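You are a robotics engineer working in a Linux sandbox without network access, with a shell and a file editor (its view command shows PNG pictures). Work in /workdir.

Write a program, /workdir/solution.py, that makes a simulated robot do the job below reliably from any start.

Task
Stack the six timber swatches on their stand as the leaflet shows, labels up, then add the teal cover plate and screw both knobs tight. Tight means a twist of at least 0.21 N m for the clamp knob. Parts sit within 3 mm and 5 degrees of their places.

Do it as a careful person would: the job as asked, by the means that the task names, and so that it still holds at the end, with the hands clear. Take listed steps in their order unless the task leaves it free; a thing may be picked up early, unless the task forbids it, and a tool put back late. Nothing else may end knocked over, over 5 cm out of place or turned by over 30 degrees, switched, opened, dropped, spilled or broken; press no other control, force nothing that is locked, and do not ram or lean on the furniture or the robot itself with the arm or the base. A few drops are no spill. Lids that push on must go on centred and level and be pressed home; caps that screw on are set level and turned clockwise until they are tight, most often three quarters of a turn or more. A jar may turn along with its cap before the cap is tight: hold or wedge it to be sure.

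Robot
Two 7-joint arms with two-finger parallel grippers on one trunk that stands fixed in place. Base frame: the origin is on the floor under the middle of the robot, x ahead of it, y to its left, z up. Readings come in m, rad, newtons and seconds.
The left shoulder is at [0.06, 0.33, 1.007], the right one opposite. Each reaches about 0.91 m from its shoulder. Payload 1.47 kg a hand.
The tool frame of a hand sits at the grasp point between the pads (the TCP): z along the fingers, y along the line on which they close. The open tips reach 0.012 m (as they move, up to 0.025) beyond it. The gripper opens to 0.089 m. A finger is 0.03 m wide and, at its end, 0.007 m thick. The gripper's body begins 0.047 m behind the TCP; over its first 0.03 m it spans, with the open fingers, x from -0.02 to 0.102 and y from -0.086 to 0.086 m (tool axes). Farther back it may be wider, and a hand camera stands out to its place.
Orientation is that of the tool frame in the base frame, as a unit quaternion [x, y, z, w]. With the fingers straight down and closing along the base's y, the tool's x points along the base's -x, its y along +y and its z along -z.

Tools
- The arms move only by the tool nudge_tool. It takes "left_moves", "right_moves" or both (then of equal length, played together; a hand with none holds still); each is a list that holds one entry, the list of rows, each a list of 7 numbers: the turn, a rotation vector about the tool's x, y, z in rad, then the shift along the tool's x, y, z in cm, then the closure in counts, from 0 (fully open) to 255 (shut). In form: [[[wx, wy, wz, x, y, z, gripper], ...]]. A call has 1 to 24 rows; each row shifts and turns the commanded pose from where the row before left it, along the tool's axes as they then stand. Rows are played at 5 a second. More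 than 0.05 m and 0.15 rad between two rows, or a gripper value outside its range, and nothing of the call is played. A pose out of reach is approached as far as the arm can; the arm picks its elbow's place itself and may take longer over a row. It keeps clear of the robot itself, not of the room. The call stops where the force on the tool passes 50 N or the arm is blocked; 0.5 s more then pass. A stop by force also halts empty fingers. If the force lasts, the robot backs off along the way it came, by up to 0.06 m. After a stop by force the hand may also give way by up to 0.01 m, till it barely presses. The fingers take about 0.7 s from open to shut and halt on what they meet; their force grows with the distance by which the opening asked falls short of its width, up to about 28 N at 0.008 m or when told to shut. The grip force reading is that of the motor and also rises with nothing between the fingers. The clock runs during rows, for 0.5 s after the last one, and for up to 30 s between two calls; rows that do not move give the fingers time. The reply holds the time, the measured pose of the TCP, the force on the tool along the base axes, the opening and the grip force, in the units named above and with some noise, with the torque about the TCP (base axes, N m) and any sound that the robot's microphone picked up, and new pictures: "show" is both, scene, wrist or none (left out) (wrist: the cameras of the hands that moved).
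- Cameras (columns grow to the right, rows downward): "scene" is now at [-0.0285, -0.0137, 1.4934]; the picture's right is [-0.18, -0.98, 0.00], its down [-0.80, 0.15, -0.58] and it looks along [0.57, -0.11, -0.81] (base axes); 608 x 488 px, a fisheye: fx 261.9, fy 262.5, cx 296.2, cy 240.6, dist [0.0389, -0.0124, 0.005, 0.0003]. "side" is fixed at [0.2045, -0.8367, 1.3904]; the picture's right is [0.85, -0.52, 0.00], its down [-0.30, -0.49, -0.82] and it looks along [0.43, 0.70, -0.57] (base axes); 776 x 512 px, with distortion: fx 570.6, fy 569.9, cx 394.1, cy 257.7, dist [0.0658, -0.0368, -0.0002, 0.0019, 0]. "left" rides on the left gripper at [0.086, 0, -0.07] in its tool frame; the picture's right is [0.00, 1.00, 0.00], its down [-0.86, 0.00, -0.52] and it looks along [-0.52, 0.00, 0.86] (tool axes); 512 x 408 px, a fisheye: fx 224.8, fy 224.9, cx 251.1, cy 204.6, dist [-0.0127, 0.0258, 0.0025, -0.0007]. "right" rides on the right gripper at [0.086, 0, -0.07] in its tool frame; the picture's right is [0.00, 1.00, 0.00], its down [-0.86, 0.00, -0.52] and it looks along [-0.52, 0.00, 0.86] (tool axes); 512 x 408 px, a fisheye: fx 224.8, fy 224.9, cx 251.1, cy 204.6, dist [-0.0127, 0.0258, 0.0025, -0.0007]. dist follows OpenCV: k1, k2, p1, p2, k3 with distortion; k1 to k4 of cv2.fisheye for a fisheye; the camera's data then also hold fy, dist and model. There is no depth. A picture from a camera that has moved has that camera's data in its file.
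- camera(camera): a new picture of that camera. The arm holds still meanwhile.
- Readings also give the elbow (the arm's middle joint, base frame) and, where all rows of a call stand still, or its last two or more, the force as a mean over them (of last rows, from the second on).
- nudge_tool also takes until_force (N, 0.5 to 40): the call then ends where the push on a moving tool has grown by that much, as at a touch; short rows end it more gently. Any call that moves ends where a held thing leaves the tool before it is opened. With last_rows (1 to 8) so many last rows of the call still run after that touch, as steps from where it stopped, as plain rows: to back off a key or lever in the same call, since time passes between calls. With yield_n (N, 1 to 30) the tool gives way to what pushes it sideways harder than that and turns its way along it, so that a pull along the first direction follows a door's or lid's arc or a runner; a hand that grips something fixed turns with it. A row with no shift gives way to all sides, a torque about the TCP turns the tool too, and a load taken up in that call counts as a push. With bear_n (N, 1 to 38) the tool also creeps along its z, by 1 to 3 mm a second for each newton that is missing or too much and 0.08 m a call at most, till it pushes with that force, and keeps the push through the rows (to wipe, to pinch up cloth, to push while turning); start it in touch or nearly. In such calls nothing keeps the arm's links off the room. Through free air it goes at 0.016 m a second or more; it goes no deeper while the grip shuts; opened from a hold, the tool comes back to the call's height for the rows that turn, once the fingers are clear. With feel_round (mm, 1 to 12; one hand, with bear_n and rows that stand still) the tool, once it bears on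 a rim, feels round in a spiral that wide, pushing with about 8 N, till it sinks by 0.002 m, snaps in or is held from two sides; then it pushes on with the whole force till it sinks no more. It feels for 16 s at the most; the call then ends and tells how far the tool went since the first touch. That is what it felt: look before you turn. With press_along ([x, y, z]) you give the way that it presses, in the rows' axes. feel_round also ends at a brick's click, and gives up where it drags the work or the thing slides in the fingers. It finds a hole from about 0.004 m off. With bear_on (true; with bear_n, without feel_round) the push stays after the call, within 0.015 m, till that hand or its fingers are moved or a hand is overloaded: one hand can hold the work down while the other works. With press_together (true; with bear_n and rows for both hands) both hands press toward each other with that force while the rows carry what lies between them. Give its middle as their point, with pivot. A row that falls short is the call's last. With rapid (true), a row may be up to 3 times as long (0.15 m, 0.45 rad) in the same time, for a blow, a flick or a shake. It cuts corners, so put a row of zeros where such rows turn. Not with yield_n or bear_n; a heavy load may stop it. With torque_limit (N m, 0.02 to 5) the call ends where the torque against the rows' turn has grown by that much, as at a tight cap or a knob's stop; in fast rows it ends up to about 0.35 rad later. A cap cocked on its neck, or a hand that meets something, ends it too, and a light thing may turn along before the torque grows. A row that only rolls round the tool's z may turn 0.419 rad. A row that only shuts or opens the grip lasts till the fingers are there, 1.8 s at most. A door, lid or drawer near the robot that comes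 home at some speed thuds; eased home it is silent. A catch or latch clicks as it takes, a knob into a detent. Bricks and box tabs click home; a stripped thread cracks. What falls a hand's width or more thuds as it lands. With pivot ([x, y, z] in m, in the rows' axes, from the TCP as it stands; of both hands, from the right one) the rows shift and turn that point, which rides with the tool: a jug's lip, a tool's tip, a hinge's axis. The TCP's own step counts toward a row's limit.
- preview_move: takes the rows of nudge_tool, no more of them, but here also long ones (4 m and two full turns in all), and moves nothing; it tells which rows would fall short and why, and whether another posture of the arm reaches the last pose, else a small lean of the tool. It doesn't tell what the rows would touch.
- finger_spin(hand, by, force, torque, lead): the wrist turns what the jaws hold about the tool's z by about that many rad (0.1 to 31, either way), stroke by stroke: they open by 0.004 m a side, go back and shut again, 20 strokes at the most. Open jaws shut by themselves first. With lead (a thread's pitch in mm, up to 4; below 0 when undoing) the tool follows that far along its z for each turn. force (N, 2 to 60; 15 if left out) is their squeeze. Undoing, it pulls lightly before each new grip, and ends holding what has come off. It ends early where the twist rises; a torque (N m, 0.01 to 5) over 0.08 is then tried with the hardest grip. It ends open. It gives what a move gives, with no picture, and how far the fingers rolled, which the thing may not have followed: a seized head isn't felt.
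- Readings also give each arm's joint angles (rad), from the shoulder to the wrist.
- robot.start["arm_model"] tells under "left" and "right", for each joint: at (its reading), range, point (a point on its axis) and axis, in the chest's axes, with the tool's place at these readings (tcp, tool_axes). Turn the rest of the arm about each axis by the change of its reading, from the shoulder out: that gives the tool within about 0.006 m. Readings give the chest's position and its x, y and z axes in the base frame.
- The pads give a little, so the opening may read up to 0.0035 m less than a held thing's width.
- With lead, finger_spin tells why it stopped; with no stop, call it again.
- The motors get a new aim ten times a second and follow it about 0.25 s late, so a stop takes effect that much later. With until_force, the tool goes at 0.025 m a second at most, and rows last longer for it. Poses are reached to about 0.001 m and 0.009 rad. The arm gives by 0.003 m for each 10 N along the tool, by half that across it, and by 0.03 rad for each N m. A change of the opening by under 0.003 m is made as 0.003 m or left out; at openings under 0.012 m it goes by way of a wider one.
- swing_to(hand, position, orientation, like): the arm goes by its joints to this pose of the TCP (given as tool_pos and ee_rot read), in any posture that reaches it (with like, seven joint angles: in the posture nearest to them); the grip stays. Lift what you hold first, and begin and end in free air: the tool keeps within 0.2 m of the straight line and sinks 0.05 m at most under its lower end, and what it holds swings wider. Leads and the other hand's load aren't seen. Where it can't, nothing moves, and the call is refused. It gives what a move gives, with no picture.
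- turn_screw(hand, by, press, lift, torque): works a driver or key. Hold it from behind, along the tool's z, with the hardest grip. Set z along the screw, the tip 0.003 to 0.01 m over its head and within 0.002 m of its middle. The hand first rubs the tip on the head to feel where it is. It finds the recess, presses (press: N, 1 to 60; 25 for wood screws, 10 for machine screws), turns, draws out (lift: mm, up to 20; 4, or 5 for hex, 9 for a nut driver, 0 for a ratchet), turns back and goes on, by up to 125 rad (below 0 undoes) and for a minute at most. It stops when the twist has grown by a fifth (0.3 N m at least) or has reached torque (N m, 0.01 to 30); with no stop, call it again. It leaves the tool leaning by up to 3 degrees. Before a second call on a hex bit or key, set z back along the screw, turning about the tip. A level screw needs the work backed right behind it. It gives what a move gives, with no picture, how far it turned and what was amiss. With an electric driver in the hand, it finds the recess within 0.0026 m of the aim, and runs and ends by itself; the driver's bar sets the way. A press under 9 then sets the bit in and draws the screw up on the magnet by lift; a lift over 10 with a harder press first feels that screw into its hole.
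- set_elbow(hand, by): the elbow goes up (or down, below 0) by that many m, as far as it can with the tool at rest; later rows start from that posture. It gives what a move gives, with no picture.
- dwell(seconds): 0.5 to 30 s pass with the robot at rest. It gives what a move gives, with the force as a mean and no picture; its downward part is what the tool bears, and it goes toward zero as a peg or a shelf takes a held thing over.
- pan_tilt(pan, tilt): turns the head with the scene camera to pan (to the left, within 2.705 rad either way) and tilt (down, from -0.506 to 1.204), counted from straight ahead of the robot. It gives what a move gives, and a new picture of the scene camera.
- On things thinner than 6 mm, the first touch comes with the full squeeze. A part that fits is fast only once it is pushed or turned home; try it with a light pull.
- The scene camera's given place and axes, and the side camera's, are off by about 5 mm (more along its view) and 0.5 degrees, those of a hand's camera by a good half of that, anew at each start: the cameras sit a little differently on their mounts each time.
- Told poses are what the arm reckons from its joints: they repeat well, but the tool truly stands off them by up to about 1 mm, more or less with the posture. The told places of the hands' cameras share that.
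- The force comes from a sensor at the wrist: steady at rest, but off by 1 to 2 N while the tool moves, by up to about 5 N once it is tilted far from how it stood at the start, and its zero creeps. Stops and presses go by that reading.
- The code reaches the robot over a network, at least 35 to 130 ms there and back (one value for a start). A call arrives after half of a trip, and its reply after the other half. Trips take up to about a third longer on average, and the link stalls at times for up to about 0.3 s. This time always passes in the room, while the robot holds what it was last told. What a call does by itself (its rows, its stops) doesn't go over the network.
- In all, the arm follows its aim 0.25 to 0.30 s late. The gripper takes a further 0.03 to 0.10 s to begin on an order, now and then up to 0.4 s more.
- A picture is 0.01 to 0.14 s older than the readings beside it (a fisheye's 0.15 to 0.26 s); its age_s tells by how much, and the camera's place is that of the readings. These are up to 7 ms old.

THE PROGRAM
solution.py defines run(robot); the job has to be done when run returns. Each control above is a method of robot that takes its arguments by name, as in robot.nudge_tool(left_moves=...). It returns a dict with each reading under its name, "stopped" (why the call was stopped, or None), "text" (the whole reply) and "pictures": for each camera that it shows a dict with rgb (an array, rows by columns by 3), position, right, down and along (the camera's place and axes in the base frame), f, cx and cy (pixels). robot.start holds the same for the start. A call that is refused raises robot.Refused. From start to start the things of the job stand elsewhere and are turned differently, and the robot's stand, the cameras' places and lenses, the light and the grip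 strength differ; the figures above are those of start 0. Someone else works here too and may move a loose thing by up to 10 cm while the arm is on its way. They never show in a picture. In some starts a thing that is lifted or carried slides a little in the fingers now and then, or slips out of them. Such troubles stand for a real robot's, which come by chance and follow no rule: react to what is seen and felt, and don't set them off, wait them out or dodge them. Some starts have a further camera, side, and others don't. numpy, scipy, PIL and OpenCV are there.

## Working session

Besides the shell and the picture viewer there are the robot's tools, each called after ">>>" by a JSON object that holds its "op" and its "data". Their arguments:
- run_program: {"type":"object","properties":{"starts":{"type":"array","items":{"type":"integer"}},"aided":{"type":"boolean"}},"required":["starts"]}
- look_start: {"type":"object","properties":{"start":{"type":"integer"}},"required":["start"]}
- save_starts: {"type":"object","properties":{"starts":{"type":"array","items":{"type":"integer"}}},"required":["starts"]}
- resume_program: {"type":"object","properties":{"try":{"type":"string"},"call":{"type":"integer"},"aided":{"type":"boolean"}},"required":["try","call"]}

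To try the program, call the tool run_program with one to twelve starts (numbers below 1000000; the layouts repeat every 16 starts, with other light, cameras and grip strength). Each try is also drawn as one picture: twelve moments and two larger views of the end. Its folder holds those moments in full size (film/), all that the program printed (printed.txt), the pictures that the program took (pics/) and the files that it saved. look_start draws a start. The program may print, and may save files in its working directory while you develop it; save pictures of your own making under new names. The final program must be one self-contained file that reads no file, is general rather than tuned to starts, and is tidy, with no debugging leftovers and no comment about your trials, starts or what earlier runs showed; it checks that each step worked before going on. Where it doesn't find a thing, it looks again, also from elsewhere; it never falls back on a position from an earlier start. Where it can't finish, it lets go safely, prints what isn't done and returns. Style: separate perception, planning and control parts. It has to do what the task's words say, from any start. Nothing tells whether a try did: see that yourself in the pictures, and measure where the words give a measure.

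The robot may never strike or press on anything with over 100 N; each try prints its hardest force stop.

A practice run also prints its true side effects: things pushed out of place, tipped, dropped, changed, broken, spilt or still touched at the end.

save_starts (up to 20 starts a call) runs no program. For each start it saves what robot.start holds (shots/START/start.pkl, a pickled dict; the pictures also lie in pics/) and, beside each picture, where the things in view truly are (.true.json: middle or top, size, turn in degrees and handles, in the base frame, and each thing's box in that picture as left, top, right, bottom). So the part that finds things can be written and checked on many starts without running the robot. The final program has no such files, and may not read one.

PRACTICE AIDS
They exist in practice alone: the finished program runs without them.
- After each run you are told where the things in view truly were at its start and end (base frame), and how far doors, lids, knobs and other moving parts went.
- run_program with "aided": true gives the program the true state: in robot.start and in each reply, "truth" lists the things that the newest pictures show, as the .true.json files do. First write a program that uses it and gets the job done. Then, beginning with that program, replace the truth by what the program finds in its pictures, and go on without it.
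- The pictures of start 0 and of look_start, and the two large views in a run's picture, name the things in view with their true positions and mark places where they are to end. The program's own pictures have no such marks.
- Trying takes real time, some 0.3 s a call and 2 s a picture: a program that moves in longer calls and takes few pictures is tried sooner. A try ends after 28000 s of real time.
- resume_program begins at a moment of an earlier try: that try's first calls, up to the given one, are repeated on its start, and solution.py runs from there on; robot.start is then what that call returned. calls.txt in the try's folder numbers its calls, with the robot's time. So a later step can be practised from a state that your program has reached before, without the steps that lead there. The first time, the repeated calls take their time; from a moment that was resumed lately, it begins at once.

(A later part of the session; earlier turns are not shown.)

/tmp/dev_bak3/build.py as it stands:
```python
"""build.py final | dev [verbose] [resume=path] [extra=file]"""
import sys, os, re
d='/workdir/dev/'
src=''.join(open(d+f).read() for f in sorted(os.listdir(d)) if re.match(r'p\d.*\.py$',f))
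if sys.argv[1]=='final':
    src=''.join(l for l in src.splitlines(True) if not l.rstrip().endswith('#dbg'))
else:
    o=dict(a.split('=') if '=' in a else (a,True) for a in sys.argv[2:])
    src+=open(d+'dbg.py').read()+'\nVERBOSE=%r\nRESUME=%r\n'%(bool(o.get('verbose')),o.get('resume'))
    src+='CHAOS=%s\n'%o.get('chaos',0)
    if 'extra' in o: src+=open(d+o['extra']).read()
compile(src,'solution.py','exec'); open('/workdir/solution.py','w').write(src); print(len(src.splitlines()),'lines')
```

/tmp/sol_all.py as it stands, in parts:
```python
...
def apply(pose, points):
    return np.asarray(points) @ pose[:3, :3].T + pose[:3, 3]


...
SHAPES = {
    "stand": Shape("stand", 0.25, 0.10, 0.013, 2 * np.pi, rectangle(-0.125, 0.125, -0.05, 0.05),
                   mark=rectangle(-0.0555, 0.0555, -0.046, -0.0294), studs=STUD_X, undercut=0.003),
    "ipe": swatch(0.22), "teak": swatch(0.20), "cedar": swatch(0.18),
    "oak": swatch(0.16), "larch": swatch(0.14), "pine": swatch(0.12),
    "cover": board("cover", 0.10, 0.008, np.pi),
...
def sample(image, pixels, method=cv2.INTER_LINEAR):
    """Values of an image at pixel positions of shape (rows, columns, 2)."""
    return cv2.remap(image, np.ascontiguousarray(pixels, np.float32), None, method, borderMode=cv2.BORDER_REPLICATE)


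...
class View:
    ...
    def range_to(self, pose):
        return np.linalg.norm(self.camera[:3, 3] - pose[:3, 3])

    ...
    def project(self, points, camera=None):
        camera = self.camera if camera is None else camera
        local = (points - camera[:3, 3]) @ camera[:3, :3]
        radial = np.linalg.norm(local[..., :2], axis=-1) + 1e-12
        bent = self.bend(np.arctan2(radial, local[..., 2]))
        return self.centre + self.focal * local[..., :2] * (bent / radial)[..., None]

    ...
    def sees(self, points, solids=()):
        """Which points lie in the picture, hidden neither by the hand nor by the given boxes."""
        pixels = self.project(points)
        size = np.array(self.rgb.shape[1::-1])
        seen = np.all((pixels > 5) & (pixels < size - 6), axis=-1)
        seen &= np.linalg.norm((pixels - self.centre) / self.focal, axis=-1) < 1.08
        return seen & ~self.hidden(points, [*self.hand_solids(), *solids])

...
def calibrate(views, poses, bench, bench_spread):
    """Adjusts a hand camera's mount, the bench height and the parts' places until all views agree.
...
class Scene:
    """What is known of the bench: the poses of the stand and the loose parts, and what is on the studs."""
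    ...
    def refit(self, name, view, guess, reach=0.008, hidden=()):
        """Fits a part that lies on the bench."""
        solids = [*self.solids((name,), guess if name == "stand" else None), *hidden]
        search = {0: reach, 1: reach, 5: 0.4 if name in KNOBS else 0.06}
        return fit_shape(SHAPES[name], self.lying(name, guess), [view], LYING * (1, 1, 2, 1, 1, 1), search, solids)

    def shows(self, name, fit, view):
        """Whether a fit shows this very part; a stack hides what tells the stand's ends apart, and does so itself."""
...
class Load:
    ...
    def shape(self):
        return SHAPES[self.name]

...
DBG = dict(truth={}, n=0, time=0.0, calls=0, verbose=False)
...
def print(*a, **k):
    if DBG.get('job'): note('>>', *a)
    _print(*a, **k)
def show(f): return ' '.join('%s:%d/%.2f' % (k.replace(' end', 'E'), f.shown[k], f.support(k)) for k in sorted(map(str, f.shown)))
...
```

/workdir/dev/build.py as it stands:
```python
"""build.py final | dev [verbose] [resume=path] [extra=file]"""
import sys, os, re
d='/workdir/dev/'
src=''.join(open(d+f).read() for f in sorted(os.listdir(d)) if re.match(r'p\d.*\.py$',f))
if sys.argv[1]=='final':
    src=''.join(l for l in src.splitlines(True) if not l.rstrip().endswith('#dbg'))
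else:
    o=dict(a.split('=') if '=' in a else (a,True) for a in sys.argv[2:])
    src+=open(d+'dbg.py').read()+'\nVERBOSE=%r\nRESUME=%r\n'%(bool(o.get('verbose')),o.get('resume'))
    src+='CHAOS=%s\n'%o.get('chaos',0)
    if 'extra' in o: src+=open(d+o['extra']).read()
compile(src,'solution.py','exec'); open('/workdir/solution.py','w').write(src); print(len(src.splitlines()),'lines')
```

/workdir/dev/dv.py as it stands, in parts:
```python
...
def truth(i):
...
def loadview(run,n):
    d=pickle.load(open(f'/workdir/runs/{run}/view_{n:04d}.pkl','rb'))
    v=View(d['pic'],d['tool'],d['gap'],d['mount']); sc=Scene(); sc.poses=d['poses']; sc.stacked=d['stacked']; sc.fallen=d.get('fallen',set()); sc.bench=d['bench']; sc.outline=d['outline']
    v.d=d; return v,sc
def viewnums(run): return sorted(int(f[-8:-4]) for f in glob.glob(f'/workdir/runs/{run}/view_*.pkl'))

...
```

View /tmp/a.png

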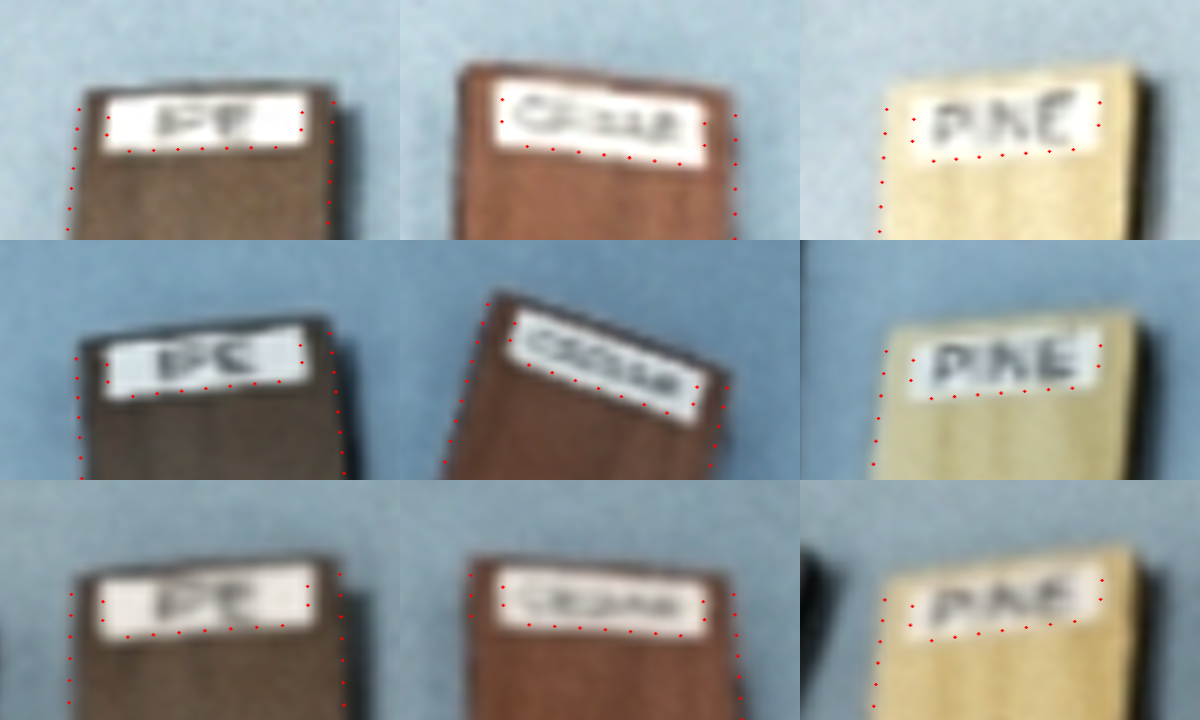

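```bash
cd /workdir/dev; cat > t33.py <<'E'
from dv import *
DBG['quiet']=True
def lab(shape,pose,view):
    def blueness(xs, ys):
        points = apply(pose, [[[x, y, 0.0] for y in ys] for x in xs])
        colour = sample(view.rgb, view.project(points)).mean(1) + 6
        return np.log(colour[:, 2] / colour[:, 0])[view.sees(points).all(1)]
    start, across = shape.mark[0, 0], (-0.016, -0.012, -0.008, 0.008, 0.012, 0.016)
    wood = blueness(np.arange(start - 0.006, -shape.length / 2 + 0.006, -0.004), across)
    label, rim = (blueness(start + np.array([0.004, 0.0065, 0.009]), ys) for ys in (across, (-0.022, 0.022)))
    if len(wood) < 6 or not len(label) or not len(rim): return 'unseen'
    b=np.median(wood); st=label.mean()-b
    return 'step %.2f w %.2f rim %.2f'%(st,(wood.max()-b)/st,(rim.mean()-b)/st)
if __name__=='__main__':
  for run in ('027_start309','027_start1008','027_start1000'):
    s=int(run.split('start')[1]); T=truth(s)
    ks=viewnums(run); vs=[loadview(run,k)[0] for k in ks]
    R=[v for v in vs if v.d['side']=='right']; m=np.zeros(6)
    for v in R: v.mount=m
    sc=Scene(); sc.poses=dict(T); sc.bench=calibrate(R[:5],sc.poses,.74,.002)
    for n in ('ipe','cedar'):
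        for i,v in enumerate(R):
            f=sc.refit(n,v,T[n],.015)
            print(s,n,i,'%.2f'%v.range_to(f.pose),int(sc.shows(n,f,v)),show(f),lab(SHAPES[n],f.pose,v))
E
python t33.py
```

```text
309 ipe 0 0.32 1 hole:32/1.00 holeE:10/1.00 mark:11/1.00 side:88/0.97 step 0.30 w 0.21 rim 0.37
309 ipe 1 0.40 0 hole:32/1.00 holeE:10/1.00 mark:11/1.00 side:132/0.97 step 0.47 w 0.13 rim 0.82
309 ipe 2 0.37 0 hole:16/1.00 mark:11/1.00 side:103/0.91 step 0.44 w 0.10 rim 0.92
309 ipe 3 0.32 0 hole:32/1.00 holeE:10/1.00 mark:9/1.00 side:129/1.00 unseen
309 ipe 4 0.27 0 mark:3/1.00 side:37/1.00 unseen
309 ipe 5 0.40 0 hole:32/1.00 holeE:10/1.00 mark:11/1.00 side:132/0.97 step 0.47 w 0.12 rim 0.85
309 ipe 6 0.32 1 hole:32/1.00 holeE:10/1.00 mark:11/1.00 side:88/0.99 step 0.30 w 0.21 rim 0.27
309 ipe 7 0.24 1 hole:32/1.00 holeE:10/1.00 mark:11/1.00 side:76/0.96 step 0.24 w 0.12 rim 0.11
309 cedar 0 0.33 0 hole:32/1.00 mark:11/1.00 side:40/0.28 step 0.62 w 0.06 rim 0.38
309 cedar 1 0.47 0 hole:32/1.00 mark:11/1.00 side:108/0.94 step 0.68 w 0.15 rim 0.82
309 cedar 2 0.45 0 hole:16/1.00 mark:11/1.00 side:78/0.92 step 0.64 w 0.17 rim 0.94
309 cedar 3 0.38 0 hole:32/1.00 holeE:10/1.00 side:67/1.00 unseen
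309 cedar 4 0.33 0  unseen
309 cedar 5 0.47 0 hole:32/1.00 mark:11/1.00 side:108/0.94 step 0.68 w 0.13 rim 0.82
309 cedar 6 0.33 0 hole:32/1.00 mark:11/1.00 side:38/0.37 step 0.62 w 0.06 rim 0.39
309 cedar 7 0.22 1 hole:32/1.00 holeE:10/1.00 mark:11/1.00 side:72/0.99 step 0.52 w 0.05 rim 0.02
1008 ipe 0 0.34 1 hole:32/1.00 holeE:10/1.00 mark:11/1.00 side:88/0.98 step 0.28 w 0.26 rim 0.44
1008 ipe 1 0.43 0 hole:32/1.00 holeE:10/1.00 mark:11/1.00 side:132/0.98 step 0.41 w 0.17 rim 0.94
1008 ipe 2 0.41 0 hole:16/1.00 side:105/1.00 unseen
1008 ipe 3 0.33 0 hole:32/1.00 holeE:10/1.00 mark:3/1.00 side:125/1.00 unseen
1008 ipe 4 0.29 0 mark:3/1.00 side:47/1.00 unseen
1008 ipe 5 0.43 0 hole:32/1.00 holeE:10/1.00 mark:11/1.00 side:132/0.98 step 0.41 w 0.13 rim 0.87
1008 ipe 6 0.34 1 hole:32/1.00 holeE:10/1.00 mark:11/1.00 side:88/0.98 step 0.28 w 0.25 rim 0.55
1008 cedar 0 0.34 0 hole:32/1.00 mark:11/1.00 side:72/0.67 step 0.60 w 0.06 rim 0.34
1008 cedar 1 0.50 0 hole:32/1.00 mark:11/1.00 side:108/0.94 step 0.64 w 0.18 rim 0.77
1008 cedar 2 0.49 0 hole:16/1.00 side:41/1.00 unseen
1008 cedar 3 0.41 0 hole:32/1.00 holeE:10/1.00 side:66/1.00 unseen
1008 cedar 4 0.36 0  unseen
1008 cedar 5 0.50 0 hole:32/1.00 mark:11/1.00 side:108/0.94 step 0.64 w 0.18 rim 0.79
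1008 cedar 6 0.34 1 hole:32/1.00 mark:11/1.00 side:72/0.69 step 0.60 w 0.08 rim 0.39
1000 ipe 0 0.34 1 hole:32/1.00 holeE:10/1.00 mark:11/1.00 side:88/0.99 step 0.34 w 0.22 rim 0.30
1000 ipe 1 0.42 0 hole:32/1.00 holeE:10/1.00 mark:11/1.00 side:132/0.98 step 0.49 w 0.11 rim 0.67
1000 ipe 2 0.39 0 hole:32/1.00 mark:1/1.00 side:116/1.00 unseen
1000 ipe 3 0.32 0 hole:32/1.00 holeE:10/1.00 mark:3/1.00 side:125/1.00 unseen
1000 ipe 4 0.28 0 mark:3/1.00 side:59/1.00 unseen
1000 cedar 0 0.32 1 hole:32/1.00 holeE:10/1.00 mark:11/1.00 side:36/0.97 step 0.63 w 0.07 rim 0.32
1000 cedar 1 0.48 0 hole:32/1.00 holeE:10/1.00 mark:11/1.00 side:108/0.95 step 0.67 w 0.08 rim 0.74
1000 cedar 2 0.47 0 mark:11/1.00 side:20/0.70 unseen
1000 cedar 3 0.42 0 hole:32/1.00 holeE:10/1.00 mark:11/1.00 side:107/0.95 step 0.66 w 0.10 rim 0.71
1000 cedar 4 0.34 0  unseen
```

```bash
cd /workdir/dev; python build.py dev
```

```text
2152 lines
```

>>> {"op": "run_program", "data": {"starts": [309,312,313,314,315,316,317,318,319,1000,1008], "aided": true}}

```text
start 309: the program ran to its end; ended at 1297 s after 553 calls; force stops 0; side effects: none; picture: runs/028_start309/film.png
truly, at the start (base frame, m): swatch stand middle [0.785, -0.134, 0.793], turned -104.0 degrees; ipe swatch middle [0.689, -0.385, 0.746], turned 2.0 degrees; teak swatch middle [0.716, 0.069, 0.746], turned 9.0 degrees; cedar swatch middle [0.724, -0.468, 0.746], turned -1.0 degrees; oak swatch middle [0.654, 0.279, 0.746], turned 11.0 degrees; larch swatch middle [0.749, 0.165, 0.746], turned 11.0 degrees; pine swatch middle [0.733, -0.31, 0.746], turned 1.0 degrees; cover plate middle [0.602, -0.057, 0.744], turned -94.0 degrees; clamp knob middle [0.672, -0.15, 0.748], turned -91.0 degrees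; clamp knob middle [0.653, -0.212, 0.748], turned -112.0 degrees
truly, at the end (base frame, m): swatch stand middle [0.774, -0.134, 0.793], turned -105.0 degrees; ipe swatch middle [0.775, -0.133, 0.759], turned -105.0 degrees; teak swatch middle [0.777, -0.123, 0.771], turned -105.0 degrees; cedar swatch middle [0.78, -0.113, 0.783], turned -105.0 degrees; oak swatch middle [0.782, -0.104, 0.795], turned -105.0 degrees; larch swatch middle [0.784, -0.093, 0.807], turned -105.0 degrees; pine swatch middle [0.787, -0.084, 0.818], turned -105.0 degrees; cover plate middle [0.789, -0.075, 0.828], turned 75.0 degrees; clamp knob middle [0.797, -0.047, 0.841], turned -24.0 degrees; clamp knob middle [0.782, -0.101, 0.841], turned 50.0 degrees
Setback: the teak slipped out of the fingers.
The first knob took a twist of 0.29 N m.
The second knob took a twist of 0.32 N m.
The stack is built and both knobs are tight.

start 312: the program ran to its end; ended at 1272 s after 522 calls; force stops 0; side effects: none; picture: runs/028_start312/film.png
truly, at the start (base frame, m): swatch stand middle [0.733, -0.104, 0.793], turned -90.0 degrees; ipe swatch middle [0.72, -0.383, 0.746], turned -1.0 degrees; teak swatch middle [0.67, 0.096, 0.746], turned -7.0 degrees; cedar swatch middle [0.633, -0.494, 0.746], turned -3.0 degrees; oak swatch middle [0.783, 0.277, 0.746], turned 8.0 degrees; larch swatch middle [0.729, 0.175, 0.746], turned -2.0 degrees; pine swatch middle [0.644, -0.295, 0.746], turned -1.0 degrees; cover plate middle [0.605, -0.045, 0.744], turned -83.0 degrees; clamp knob middle [0.604, -0.137, 0.748], turned -118.0 degrees; clamp knob middle [0.565, -0.201, 0.748], turned -99.0 degrees
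truly, at the end (base frame, m): swatch stand middle [0.73, -0.116, 0.793], turned -91.0 degrees; ipe swatch middle [0.731, -0.114, 0.759], turned -91.0 degrees; teak swatch middle [0.73, -0.105, 0.771], turned -91.0 degrees; cedar swatch middle [0.73, -0.093, 0.783], turned -92.0 degrees; oak swatch middle [0.731, -0.084, 0.795], turned -90.0 degrees; larch swatch middle [0.731, -0.074, 0.807], turned -90.0 degrees; pine swatch middle [0.731, -0.063, 0.819], turned -91.0 degrees; cover plate middle [0.731, -0.055, 0.829], turned -91.0 degrees; clamp knob middle [0.732, -0.026, 0.841], turned 27.0 degrees; clamp knob middle [0.731, -0.082, 0.841], turned 109.0 degrees
The first knob took a twist of 0.28 N m.
The second knob took a twist of 0.29 N m.
The stack is built and both knobs are tight.

start 313: the program ran to its end; ended at 1160 s after 489 calls; force stops 0; side effects: none; picture: runs/028_start313/film.png
truly, at the start (base frame, m): swatch stand middle [0.748, -0.13, 0.793], turned -82.0 degrees; ipe swatch middle [0.723, -0.397, 0.746], turned -5.0 degrees; teak swatch middle [0.67, 0.093, 0.746], turned 8.0 degrees; cedar swatch middle [0.682, -0.508, 0.746], turned 17.0 degrees; oak swatch middle [0.769, 0.288, 0.746], turned 33.0 degrees; larch swatch middle [0.738, 0.18, 0.746], turned 0.0 degrees; pine swatch middle [0.739, -0.311, 0.746], turned -1.0 degrees; cover plate middle [0.59, -0.053, 0.744], turned -88.0 degrees; clamp knob middle [0.59, -0.16, 0.748], turned -112.0 degrees; clamp knob middle [0.622, -0.228, 0.748], turned -78.0 degrees
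truly, at the end (base frame, m): swatch stand middle [0.738, -0.118, 0.793], turned -80.0 degrees; ipe swatch middle [0.738, -0.116, 0.759], turned -80.0 degrees; teak swatch middle [0.737, -0.106, 0.771], turned -80.0 degrees; cedar swatch middle [0.734, -0.096, 0.783], turned -80.0 degrees; oak swatch middle [0.733, -0.087, 0.795], turned -81.0 degrees; larch swatch middle [0.731, -0.076, 0.807], turned -80.0 degrees; pine swatch middle [0.729, -0.067, 0.819], turned -81.0 degrees; cover plate middle [0.728, -0.057, 0.829], turned 100.0 degrees; clamp knob middle [0.723, -0.029, 0.841], turned 160.0 degrees; clamp knob middle [0.732, -0.084, 0.841], turned 158.0 degrees
The first knob took a twist of 0.28 N m.
The second knob took a twist of 0.30 N m.
The stack is built and both knobs are tight.

start 314: the program ran to its end; ended at 1251 s after 543 calls; force stops 0; side effects: none; picture: runs/028_start314/film.png
truly, at the start (base frame, m): swatch stand middle [0.735, -0.116, 0.793], turned -93.0 degrees; ipe swatch middle [0.675, -0.4, 0.746], turned -6.0 degrees; teak swatch middle [0.696, 0.076, 0.746], turned 4.0 degrees; cedar swatch middle [0.816, -0.518, 0.746], turned -16.0 degrees; oak swatch middle [0.698, 0.282, 0.746], turned -30.0 degrees; larch swatch middle [0.688, 0.158, 0.746], turned -2.0 degrees; pine swatch middle [0.641, -0.307, 0.746], turned 5.0 degrees; cover plate middle [0.59, -0.065, 0.744], turned -103.0 degrees; clamp knob middle [0.644, -0.153, 0.748], turned -103.0 degrees; clamp knob middle [0.571, -0.216, 0.748], turned -75.0 degrees
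truly, at the end (base frame, m): swatch stand middle [0.73, -0.129, 0.793], turned -93.0 degrees; ipe swatch middle [0.73, -0.128, 0.759], turned -93.0 degrees; teak swatch middle [0.73, -0.118, 0.771], turned -93.0 degrees; cedar swatch middle [0.73, -0.108, 0.783], turned -93.0 degrees; oak swatch middle [0.731, -0.096, 0.795], turned -93.0 degrees; larch swatch middle [0.731, -0.088, 0.807], turned -93.0 degrees; pine swatch middle [0.733, -0.078, 0.819], turned -92.0 degrees; cover plate middle [0.733, -0.068, 0.828], turned 87.0 degrees; clamp knob middle [0.734, -0.039, 0.841], turned 171.0 degrees; clamp knob middle [0.731, -0.095, 0.841], turned 170.0 degrees
The first knob took a twist of 0.28 N m.
Setback: the fingers do not get around the knob.
The second knob took a twist of 0.32 N m.
The stack is built and both knobs are tight.

start 315: the program ran to its end; ended at 1181 s after 507 calls; force stops 0; side effects: none; picture: runs/028_start315/film.png
truly, at the start (base frame, m): swatch stand middle [0.787, -0.126, 0.793], turned -88.0 degrees; ipe swatch middle [0.745, -0.395, 0.746], turned 1.0 degrees; teak swatch middle [0.722, 0.065, 0.746], turned 2.0 degrees; cedar swatch middle [0.709, -0.487, 0.746], turned 4.0 degrees; oak swatch middle [0.752, 0.282, 0.746], turned 19.0 degrees; larch swatch middle [0.666, 0.175, 0.746], turned 6.0 degrees; pine swatch middle [0.725, -0.315, 0.746], turned 3.0 degrees; cover plate middle [0.677, -0.062, 0.744], turned -84.0 degrees; clamp knob middle [0.604, -0.156, 0.748], turned -91.0 degrees; clamp knob middle [0.652, -0.231, 0.748], turned -62.0 degrees
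truly, at the end (base frame, m): swatch stand middle [0.782, -0.12, 0.793], turned -90.0 degrees; ipe swatch middle [0.781, -0.118, 0.759], turned -90.0 degrees; teak swatch middle [0.782, -0.107, 0.771], turned -89.0 degrees; cedar swatch middle [0.781, -0.098, 0.783], turned -90.0 degrees; oak swatch middle [0.782, -0.088, 0.795], turned -90.0 degrees; larch swatch middle [0.782, -0.078, 0.807], turned -90.0 degrees; pine swatch middle [0.782, -0.069, 0.819], turned -90.0 degrees; cover plate middle [0.782, -0.058, 0.829], turned 90.0 degrees; clamp knob middle [0.781, -0.03, 0.841], turned -171.0 degrees; clamp knob middle [0.782, -0.086, 0.841], turned -83.0 degrees
The first knob took a twist of 0.29 N m.
The second knob took a twist of 0.30 N m.
The stack is built and both knobs are tight.

start 316: the program ran to its end; ended at 1235 s after 526 calls; force stops 0; side effects: none; picture: runs/028_start316/film.png
truly, at the start (base frame, m): swatch stand middle [0.756, -0.101, 0.793], turned -79.0 degrees; ipe swatch middle [0.667, -0.406, 0.746], turned 4.0 degrees; teak swatch middle [0.66, 0.102, 0.746], turned 0.0 degrees; cedar swatch middle [0.745, -0.524, 0.746], turned -28.0 degrees; oak swatch middle [0.723, 0.287, 0.746], turned -18.0 degrees; larch swatch middle [0.687, 0.186, 0.746], turned 9.0 degrees; pine swatch middle [0.731, -0.311, 0.746], turned 21.0 degrees; cover plate middle [0.602, -0.018, 0.744], turned -99.0 degrees; clamp knob middle [0.65, -0.148, 0.748], turned -87.0 degrees; clamp knob middle [0.618, -0.209, 0.748], turned -103.0 degrees
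truly, at the end (base frame, m): swatch stand middle [0.745, -0.084, 0.793], turned -81.0 degrees; ipe swatch middle [0.745, -0.083, 0.759], turned -81.0 degrees; teak swatch middle [0.743, -0.073, 0.771], turned -81.0 degrees; cedar swatch middle [0.742, -0.063, 0.783], turned -80.0 degrees; oak swatch middle [0.74, -0.054, 0.795], turned -81.0 degrees; larch swatch middle [0.738, -0.043, 0.807], turned -81.0 degrees; pine swatch middle [0.737, -0.033, 0.819], turned -80.0 degrees; cover plate middle [0.734, -0.024, 0.828], turned -81.0 degrees; clamp knob middle [0.73, 0.004, 0.841], turned 108.0 degrees; clamp knob middle [0.739, -0.051, 0.841], turned 147.0 degrees
The first knob took a twist of 0.29 N m.
The second knob took a twist of 0.28 N m.
The stack is built and both knobs are tight.

start 317: the program ran to its end; ended at 1222 s after 516 calls; force stops 0; side effects: none; picture: runs/028_start317/film.png
truly, at the start (base frame, m): swatch stand middle [0.768, -0.136, 0.793], turned -80.0 degrees; ipe swatch middle [0.712, -0.381, 0.746], turned -2.0 degrees; teak swatch middle [0.662, 0.095, 0.746], turned -7.0 degrees; cedar swatch middle [0.664, -0.513, 0.746], turned -3.0 degrees; oak swatch middle [0.678, 0.274, 0.746], turned 12.0 degrees; larch swatch middle [0.732, 0.18, 0.746], turned 4.0 degrees; pine swatch middle [0.733, -0.31, 0.746], turned 1.0 degrees; cover plate middle [0.621, -0.049, 0.744], turned -82.0 degrees; clamp knob middle [0.603, -0.139, 0.748], turned -68.0 degrees; clamp knob middle [0.606, -0.232, 0.748], turned -56.0 degrees
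truly, at the end (base frame, m): swatch stand middle [0.757, -0.116, 0.793], turned -80.0 degrees; ipe swatch middle [0.756, -0.114, 0.759], turned -79.0 degrees; teak swatch middle [0.754, -0.105, 0.771], turned -79.0 degrees; cedar swatch middle [0.753, -0.095, 0.783], turned -80.0 degrees; oak swatch middle [0.751, -0.084, 0.795], turned -79.0 degrees; larch swatch middle [0.75, -0.075, 0.807], turned -80.0 degrees; pine swatch middle [0.747, -0.065, 0.819], turned -80.0 degrees; cover plate middle [0.745, -0.055, 0.829], turned -80.0 degrees; clamp knob middle [0.74, -0.027, 0.841], turned 36.0 degrees; clamp knob middle [0.75, -0.082, 0.841], turned -173.0 degrees
The first knob took a twist of 0.29 N m.
The second knob took a twist of 0.30 N m.
The stack is built and both knobs are tight.

start 318: the program ran to its end; ended at 1174 s after 499 calls; force stops 0; side effects: none; picture: runs/028_start318/film.png
truly, at the start (base frame, m): swatch stand middle [0.787, -0.105, 0.793], turned -89.0 degrees; ipe swatch middle [0.666, -0.404, 0.746], turned 5.0 degrees; teak swatch middle [0.664, 0.081, 0.746], turned 0.0 degrees; cedar swatch middle [0.747, -0.496, 0.746], turned 3.0 degrees; oak swatch middle [0.677, 0.288, 0.746], turned 25.0 degrees; larch swatch middle [0.625, 0.159, 0.746], turned -7.0 degrees; pine swatch middle [0.614, -0.304, 0.746], turned -15.0 degrees; cover plate middle [0.589, -0.027, 0.744], turned -104.0 degrees; clamp knob middle [0.604, -0.146, 0.748], turned -110.0 degrees; clamp knob middle [0.572, -0.223, 0.748], turned -67.0 degrees
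truly, at the end (base frame, m): swatch stand middle [0.778, -0.136, 0.793], turned -92.0 degrees; ipe swatch middle [0.779, -0.135, 0.759], turned -92.0 degrees; teak swatch middle [0.779, -0.124, 0.771], turned -92.0 degrees; cedar swatch middle [0.779, -0.115, 0.783], turned -92.0 degrees; oak swatch middle [0.78, -0.104, 0.795], turned -92.0 degrees; larch swatch middle [0.78, -0.094, 0.807], turned -92.0 degrees; pine swatch middle [0.78, -0.084, 0.819], turned -92.0 degrees; cover plate middle [0.781, -0.075, 0.829], turned 88.0 degrees; clamp knob middle [0.779, -0.102, 0.841], turned -32.0 degrees; clamp knob middle [0.781, -0.046, 0.841], turned 157.0 degrees
The first knob took a twist of 0.29 N m.
The second knob took a twist of 0.29 N m.
The stack is built and both knobs are tight.

start 319: the program ran to its end; ended at 1262 s after 538 calls; force stops 0; side effects: none; picture: runs/028_start319/film.png
truly, at the start (base frame, m): swatch stand middle [0.761, -0.128, 0.793], turned -96.0 degrees; ipe swatch middle [0.666, -0.398, 0.746], turned -7.0 degrees; teak swatch middle [0.68, 0.085, 0.746], turned -6.0 degrees; cedar swatch middle [0.747, -0.53, 0.746], turned 0.0 degrees; oak swatch middle [0.708, 0.289, 0.746], turned -3.0 degrees; larch swatch middle [0.653, 0.163, 0.746], turned 0.0 degrees; pine swatch middle [0.711, -0.298, 0.746], turned -1.0 degrees; cover plate middle [0.572, -0.108, 0.744], turned -88.0 degrees; clamp knob middle [0.642, -0.13, 0.748], turned -62.0 degrees; clamp knob middle [0.648, -0.215, 0.748], turned -78.0 degrees
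truly, at the end (base frame, m): swatch stand middle [0.754, -0.115, 0.793], turned -93.0 degrees; ipe swatch middle [0.754, -0.113, 0.759], turned -93.0 degrees; teak swatch middle [0.754, -0.103, 0.771], turned -93.0 degrees; cedar swatch middle [0.755, -0.093, 0.783], turned -93.0 degrees; oak swatch middle [0.755, -0.084, 0.795], turned -93.0 degrees; larch swatch middle [0.757, -0.073, 0.807], turned -93.0 degrees; pine swatch middle [0.756, -0.064, 0.819], turned -93.0 degrees; cover plate middle [0.757, -0.053, 0.829], turned -93.0 degrees; clamp knob middle [0.759, -0.025, 0.841], turned 159.0 degrees; clamp knob middle [0.756, -0.081, 0.841], turned 128.0 degrees
Setback: the fingers missed the first knob.
Setback: the teak slipped out of the fingers.
The first knob took a twist of 0.27 N m.
The second knob took a twist of 0.28 N m.
The stack is built and both knobs are tight.

start 1000: the program ran to its end; ended at 1211 s after 534 calls; force stops 0; side effects: none; picture: runs/028_start1000/film.png
truly, at the start (base frame, m): swatch stand middle [0.733, -0.104, 0.793], turned -90.0 degrees; ipe swatch middle [0.72, -0.383, 0.746], turned -1.0 degrees; teak swatch middle [0.67, 0.096, 0.746], turned -7.0 degrees; cedar swatch middle [0.633, -0.494, 0.746], turned -3.0 degrees; oak swatch middle [0.783, 0.277, 0.746], turned 8.0 degrees; larch swatch middle [0.729, 0.175, 0.746], turned -2.0 degrees; pine swatch middle [0.644, -0.295, 0.746], turned -1.0 degrees; cover plate middle [0.605, -0.045, 0.744], turned -83.0 degrees; clamp knob middle [0.604, -0.137, 0.748], turned -118.0 degrees; clamp knob middle [0.565, -0.201, 0.748], turned -99.0 degrees
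truly, at the end (base frame, m): swatch stand middle [0.728, -0.115, 0.793], turned -91.0 degrees; ipe swatch middle [0.729, -0.113, 0.759], turned -91.0 degrees; teak swatch middle [0.729, -0.104, 0.771], turned -91.0 degrees; cedar swatch middle [0.729, -0.093, 0.783], turned -91.0 degrees; oak swatch middle [0.729, -0.083, 0.795], turned -91.0 degrees; larch swatch middle [0.729, -0.073, 0.807], turned -91.0 degrees; pine swatch middle [0.729, -0.064, 0.819], turned -91.0 degrees; cover plate middle [0.729, -0.054, 0.829], turned -91.0 degrees; clamp knob middle [0.73, -0.025, 0.841], turned -1.0 degrees; clamp knob middle [0.729, -0.081, 0.841], turned 106.0 degrees
The first knob took a twist of 0.29 N m.
The second knob took a twist of 0.29 N m.
The stack is built and both knobs are tight.

start 1008: the program ran to its end; ended at 1163 s after 509 calls; force stops 0; side effects: none; picture: runs/028_start1008/film.png
truly, at the start (base frame, m): swatch stand middle [0.74, -0.137, 0.793], turned -88.0 degrees; ipe swatch middle [0.718, -0.402, 0.746], turned 5.0 degrees; teak swatch middle [0.738, 0.084, 0.746], turned -5.0 degrees; cedar swatch middle [0.716, -0.503, 0.746], turned -16.0 degrees; oak swatch middle [0.678, 0.28, 0.746], turned 19.0 degrees; larch swatch middle [0.773, 0.178, 0.746], turned -6.0 degrees; pine swatch middle [0.698, -0.314, 0.746], turned -2.0 degrees; cover plate middle [0.622, -0.04, 0.744], turned -91.0 degrees; clamp knob middle [0.629, -0.156, 0.748], turned -95.0 degrees; clamp knob middle [0.6, -0.235, 0.748], turned -107.0 degrees
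truly, at the end (base frame, m): swatch stand middle [0.729, -0.126, 0.793], turned -87.0 degrees; ipe swatch middle [0.73, -0.124, 0.759], turned -87.0 degrees; teak swatch middle [0.729, -0.115, 0.771], turned -87.0 degrees; cedar swatch middle [0.728, -0.105, 0.783], turned -87.0 degrees; oak swatch middle [0.728, -0.095, 0.795], turned -87.0 degrees; larch swatch middle [0.728, -0.085, 0.807], turned -87.0 degrees; pine swatch middle [0.726, -0.075, 0.819], turned -87.0 degrees; cover plate middle [0.726, -0.065, 0.829], turned 93.0 degrees; clamp knob middle [0.725, -0.036, 0.841], turned 118.0 degrees; clamp knob middle [0.728, -0.092, 0.841], turned 99.0 degrees
Setback: the fingers missed the teak.
The first knob took a twist of 0.30 N m.
The second knob took a twist of 0.31 N m.
The stack is built and both knobs are tight.
```

```bash
cd /workdir/dev; grep -n "do not get around" ../runs/028_start314/log.txt; n=$(grep -n "do not get around" ../runs/028_start314/log.txt | cut -d: -f1); sed -n "$((n-14)),$((n+22))p" ../runs/028_start314/log.txt | cut -c1-260
```

```text
464:[475 966] >> Setback: the fingers do not get around the knob.
[465 936]     r [ 0.6927 -0.0991  0.874 ] d(-0.8 -0.2 -0.2|-3 -0 1) F [-0.8, 0.3, -0.1] [-0.05, -0.11, -0.01] g 0.0296  q [0.5, 0.8, -0.2, 1.1, 0.2, 1.2, 1.8] 
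[466 937]     r [ 0.6927 -0.0991  0.874 ] d(0.3 -0.3 -0.2|-3 -0 1) F [-0.8, 0.5, -0.3] [-0.07, -0.11, -0.01] g 0.0296  q [0.5, 0.8, -0.2, 1.1, 0.2, 1.2, 1.8] 
[467 939]     r [ 0.6927 -0.0991  0.8605] d(-0.2 0.1 -8.8|-3 -0 1) F [-1.2, 0.8, -0.4] [-0.02, -0.12, 0.0] g 0.0296 {'until_force': 2.5} q [0.5, 0.8, -0.2, 1.1, 0.2, 1.2, 1.8] stopped in row 5 (right hand): the force on the tool changed by as much as was asked
[467 939] BLOCKED second knob 92.288
[468 956] felt 0.003 86.3898 [-0.2853  0.8221] [6.5, -5.7, 5.1] 
[470 958]     r [ 0.6924 -0.0983  0.883 ] d(-7.3 4.3 6.4|-12 -11 -0) F [-1.0, 0.0, -1.0] [-0.02, -0.12, 0.0] g 0.0425  q [0.5, 0.8, -0.2, 1.1, 0.2, 1.2, 1.7] 
[470 958] SHORT right joints allow a turn about the tool's z of: [1.396, -5.061] ['stopped', 'text', 'time', "right joints allow a turn about the tool's z of", 'chest position', 'chest axes', 'head pan, tilt', 'truth', 'pictures']
[471 959]     r [ 0.6927 -0.099   0.883 ] d(-7.5 4.0 4.7|-13 -5 -7) F [-0.7, 0.2, 0.0] [-0.02, -0.11, -0.01] g 0.0425  q [0.5, 0.8, -0.2, 1.1, 0.2, 1.2, 1.8] 
[471 959] SHORT right joints allow a turn about the tool's z of: [1.396, -5.236] ['stopped', 'text', 'time', "right joints allow a turn about the tool's z of", 'chest position', 'chest axes', 'head pan, tilt', 'truth', 'pictures']
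[472 960] knob second knob d(-1.0 -0.5 7.5|-0 1 -8) hole:16/0.56 side:33/0.88
[473 963]     r [ 0.6921 -0.0981  0.883 ] d(-4.4 -6.1 5.4|10 -10 -5) F [-1.6, -1.8, -0.6] [-0.05, -0.09, -0.04] g 0.0429  q [0.3, 0.8, 0.1, 1.1, -0.0, 1.2, 0.3] 
[473 963] SHORT right joints allow a turn about the tool's z of: [2.967, -3.665] ['stopped', 'text', 'time', "right joints allow a turn about the tool's z of", 'chest position', 'chest axes', 'head pan, tilt', 'truth', 'pictures']
[474 965]     r [ 0.6921 -0.0981  0.8667] d(-4.2 -6.2 -4.6|10 -10 -3) F [-1.0, -2.4, -1.1] [-0.06, -0.09, -0.05] g 0.0429 {'until_force': 4} q [0.3, 0.8, 0.1, 1.1, -0.0, 1.2, 0.3] stopped in row 4 (right hand): the force on the tool changed by as much as was a
[475 966]     r [ 0.6875 -0.0922  0.8913] d(-0.3 -0.2 -0.6|2 2 -0) F [-0.8, -0.1, 0.1] [0.03, -0.12, -0.01] g 0.0425  q [0.3, 0.8, 0.1, 1.1, -0.0, 1.3, 0.3] 
[475 966] >> Setback: the fingers do not get around the knob.
[476 968]     r [ 0.6875 -0.0922  0.883 ] d(0.1 -0.9 -1.6|2 0 -2) F [-0.6, 0.2, 0.2] [-0.03, -0.09, -0.01] g 0.0425  q [0.3, 0.8, 0.1, 1.1, -0.0, 1.2, 0.3] 
[477 971]     r [ 0.6927 -0.099   0.883 ] d(-1.1 0.8 -0.7|3 0 1) F [-0.7, 0.6, -0.1] [-0.09, -0.1, -0.01] g 0.0425  q [0.5, 0.8, -0.2, 1.1, 0.2, 1.2, 1.8] 
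[478 972] knob second knob d(-1.2 -0.4 7.3|-0 -0 60) hole:16/0.80 side:33/0.90
[479 975]     r [ 0.6922 -0.0979  0.883 ] d(0.1 -1.0 -1.4|2 0 -3) F [-1.0, 0.4, 0.0] [-0.06, -0.15, -0.01] g 0.0425  q [0.3, 0.8, 0.1, 1.1, -0.1, 1.2, 0.2] 
[480 976]     r [ 0.6922 -0.0979  0.8665] d(-0.6 -1.5 -1.1|2 0 -1) F [-0.7, 0.2, 0.2] [-0.02, -0.11, 0.0] g 0.0425 {'until_force': 4} q [0.3, 0.8, 0.1, 1.1, -0.1, 1.2, 0.2] 
[481 978]     r [ 0.6922 -0.0979  0.8665] d(-0.6 -1.5 -1.3|2 0 -1) F [-1.0, 0.3, 0.2] [-0.05, -0.14, 0.0] g 0.0425  q [0.3, 0.8, 0.1, 1.1, -0.1, 1.2, 0.2] 
[482 979]     r [ 0.6922 -0.0979  0.8665] d(-0.4 -0.5 -0.2|2 0 -1) F [-0.8, 0.4, 0.3] [-0.05, -0.12, -0.01] g 0.0425  q [0.3, 0.8, 0.1, 1.1, -0.1, 1.2, 0.2] 
[483 980]     r [ 0.6922 -0.0979  0.8665] d(0.7 0.5 -0.2|2 0 -1) F [-0.7, 0.4, 0.3] [-0.06, -0.09, 0.0] g 0.0425  q [0.3, 0.8, 0.1, 1.1, -0.1, 1.2, 0.2] 
[484 982]     r [ 0.6922 -0.0979  0.8665] d(-0.3 -0.4 -0.2|2 0 -1) F [-0.9, 0.2, 0.1] [-0.03, -0.13, -0.01] g 0.0425  q [0.3, 0.8, 0.1, 1.1, -0.1, 1.2, 0.2] 
[485 1010] spin None 6.283 [ 0.6927 -0.0986  0.8657] 3.1344
[486 1012]     r [ 0.6922 -0.0979  0.8652] d(-0.4 -0.1 0.4|4 -4 0) F [-0.9, 0.2, 0.2] [-0.03, -0.13, -0.01] g 0.0437  q [0.3, 0.8, 0.1, 1.1, -0.1, 1.2, 0.2] 
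[487 1013]     r [ 0.6922 -0.0979  0.8652] d(-0.1 -0.0 -0.2|4 -4 0) F [-1.0, 0.0, 0.1] [-0.01, -0.15, -0.01] g 0.0437  q [0.3, 0.8, 0.1, 1.1, -0.1, 1.2, 0.2] 
[488 1042] spin None 6.283 [ 0.6926 -0.0988  0.8646] 3.1356
[489 1043]     r [ 0.6922 -0.0979  0.864 ] d(0.4 -0.3 0.2|-2 -0 -0) F [-0.9, 0.3, 0.0] [-0.04, -0.14, -0.01] g 0.0429  q [0.3, 0.8, 0.1, 1.1, -0.1, 1.2, 0.2] 
[490 1044]     r [ 0.6922 -0.0979  0.864 ] d(-0.6 -0.1 0.3|-2 -0 -0) F [-1.0, 0.4, 0.3] [-0.05, -0.16, -0.01] g 0.0429  q [0.3, 0.8, 0.1, 1.1, -0.1, 1.2, 0.2] 
[491 1046]     r [ 0.6922 -0.0979  0.864 ] d(-0.3 0.3 -0.1|-2 -0 -0) F [-0.9, 0.3, 0.0] [-0.05, -0.13, -0.01] g 0.0429  q [0.3, 0.8, 0.1, 1.1, -0.1, 1.2, 0.2] 
[492 1074] spin None 6.283 [ 0.6926 -0.099   0.8627] 3.1314
[493 1076]     r [ 0.6922 -0.0979  0.8627] d(0.3 0.1 -0.2|-2 -6 -0) F [-0.8, 0.3, 0.0] [-0.05, -0.12, -0.01] g 0.0429  q [0.3, 0.8, 0.1, 1.1, -0.1, 1.2, 0.2] 
[494 1104] spin None 6.283 [ 0.6926 -0.0985  0.8612] 3.1333
[495 1105]     r [ 0.6922 -0.0979  0.8615] d(0.2 0.7 -0.6|2 0 0) F [-1.0, 0.1, 0.0] [0.0, -0.16, -0.01] g 0.0437  q [0.3, 0.8, 0.1, 1.1, -0.1, 1.2, 0.3] 
[496 1106]     r [ 0.6922 -0.0979  0.8615] d(0.1 -0.2 0.5|2 0 0) F [-0.7, 0.1, -0.1] [-0.02, -0.1, -0.01] g 0.0437  q [0.3, 0.8, 0.1, 1.1, -0.1, 1.2, 0.3] 
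[497 1135] spin None 6.283 [ 0.6923 -0.0986  0.8601] 3.1288
```

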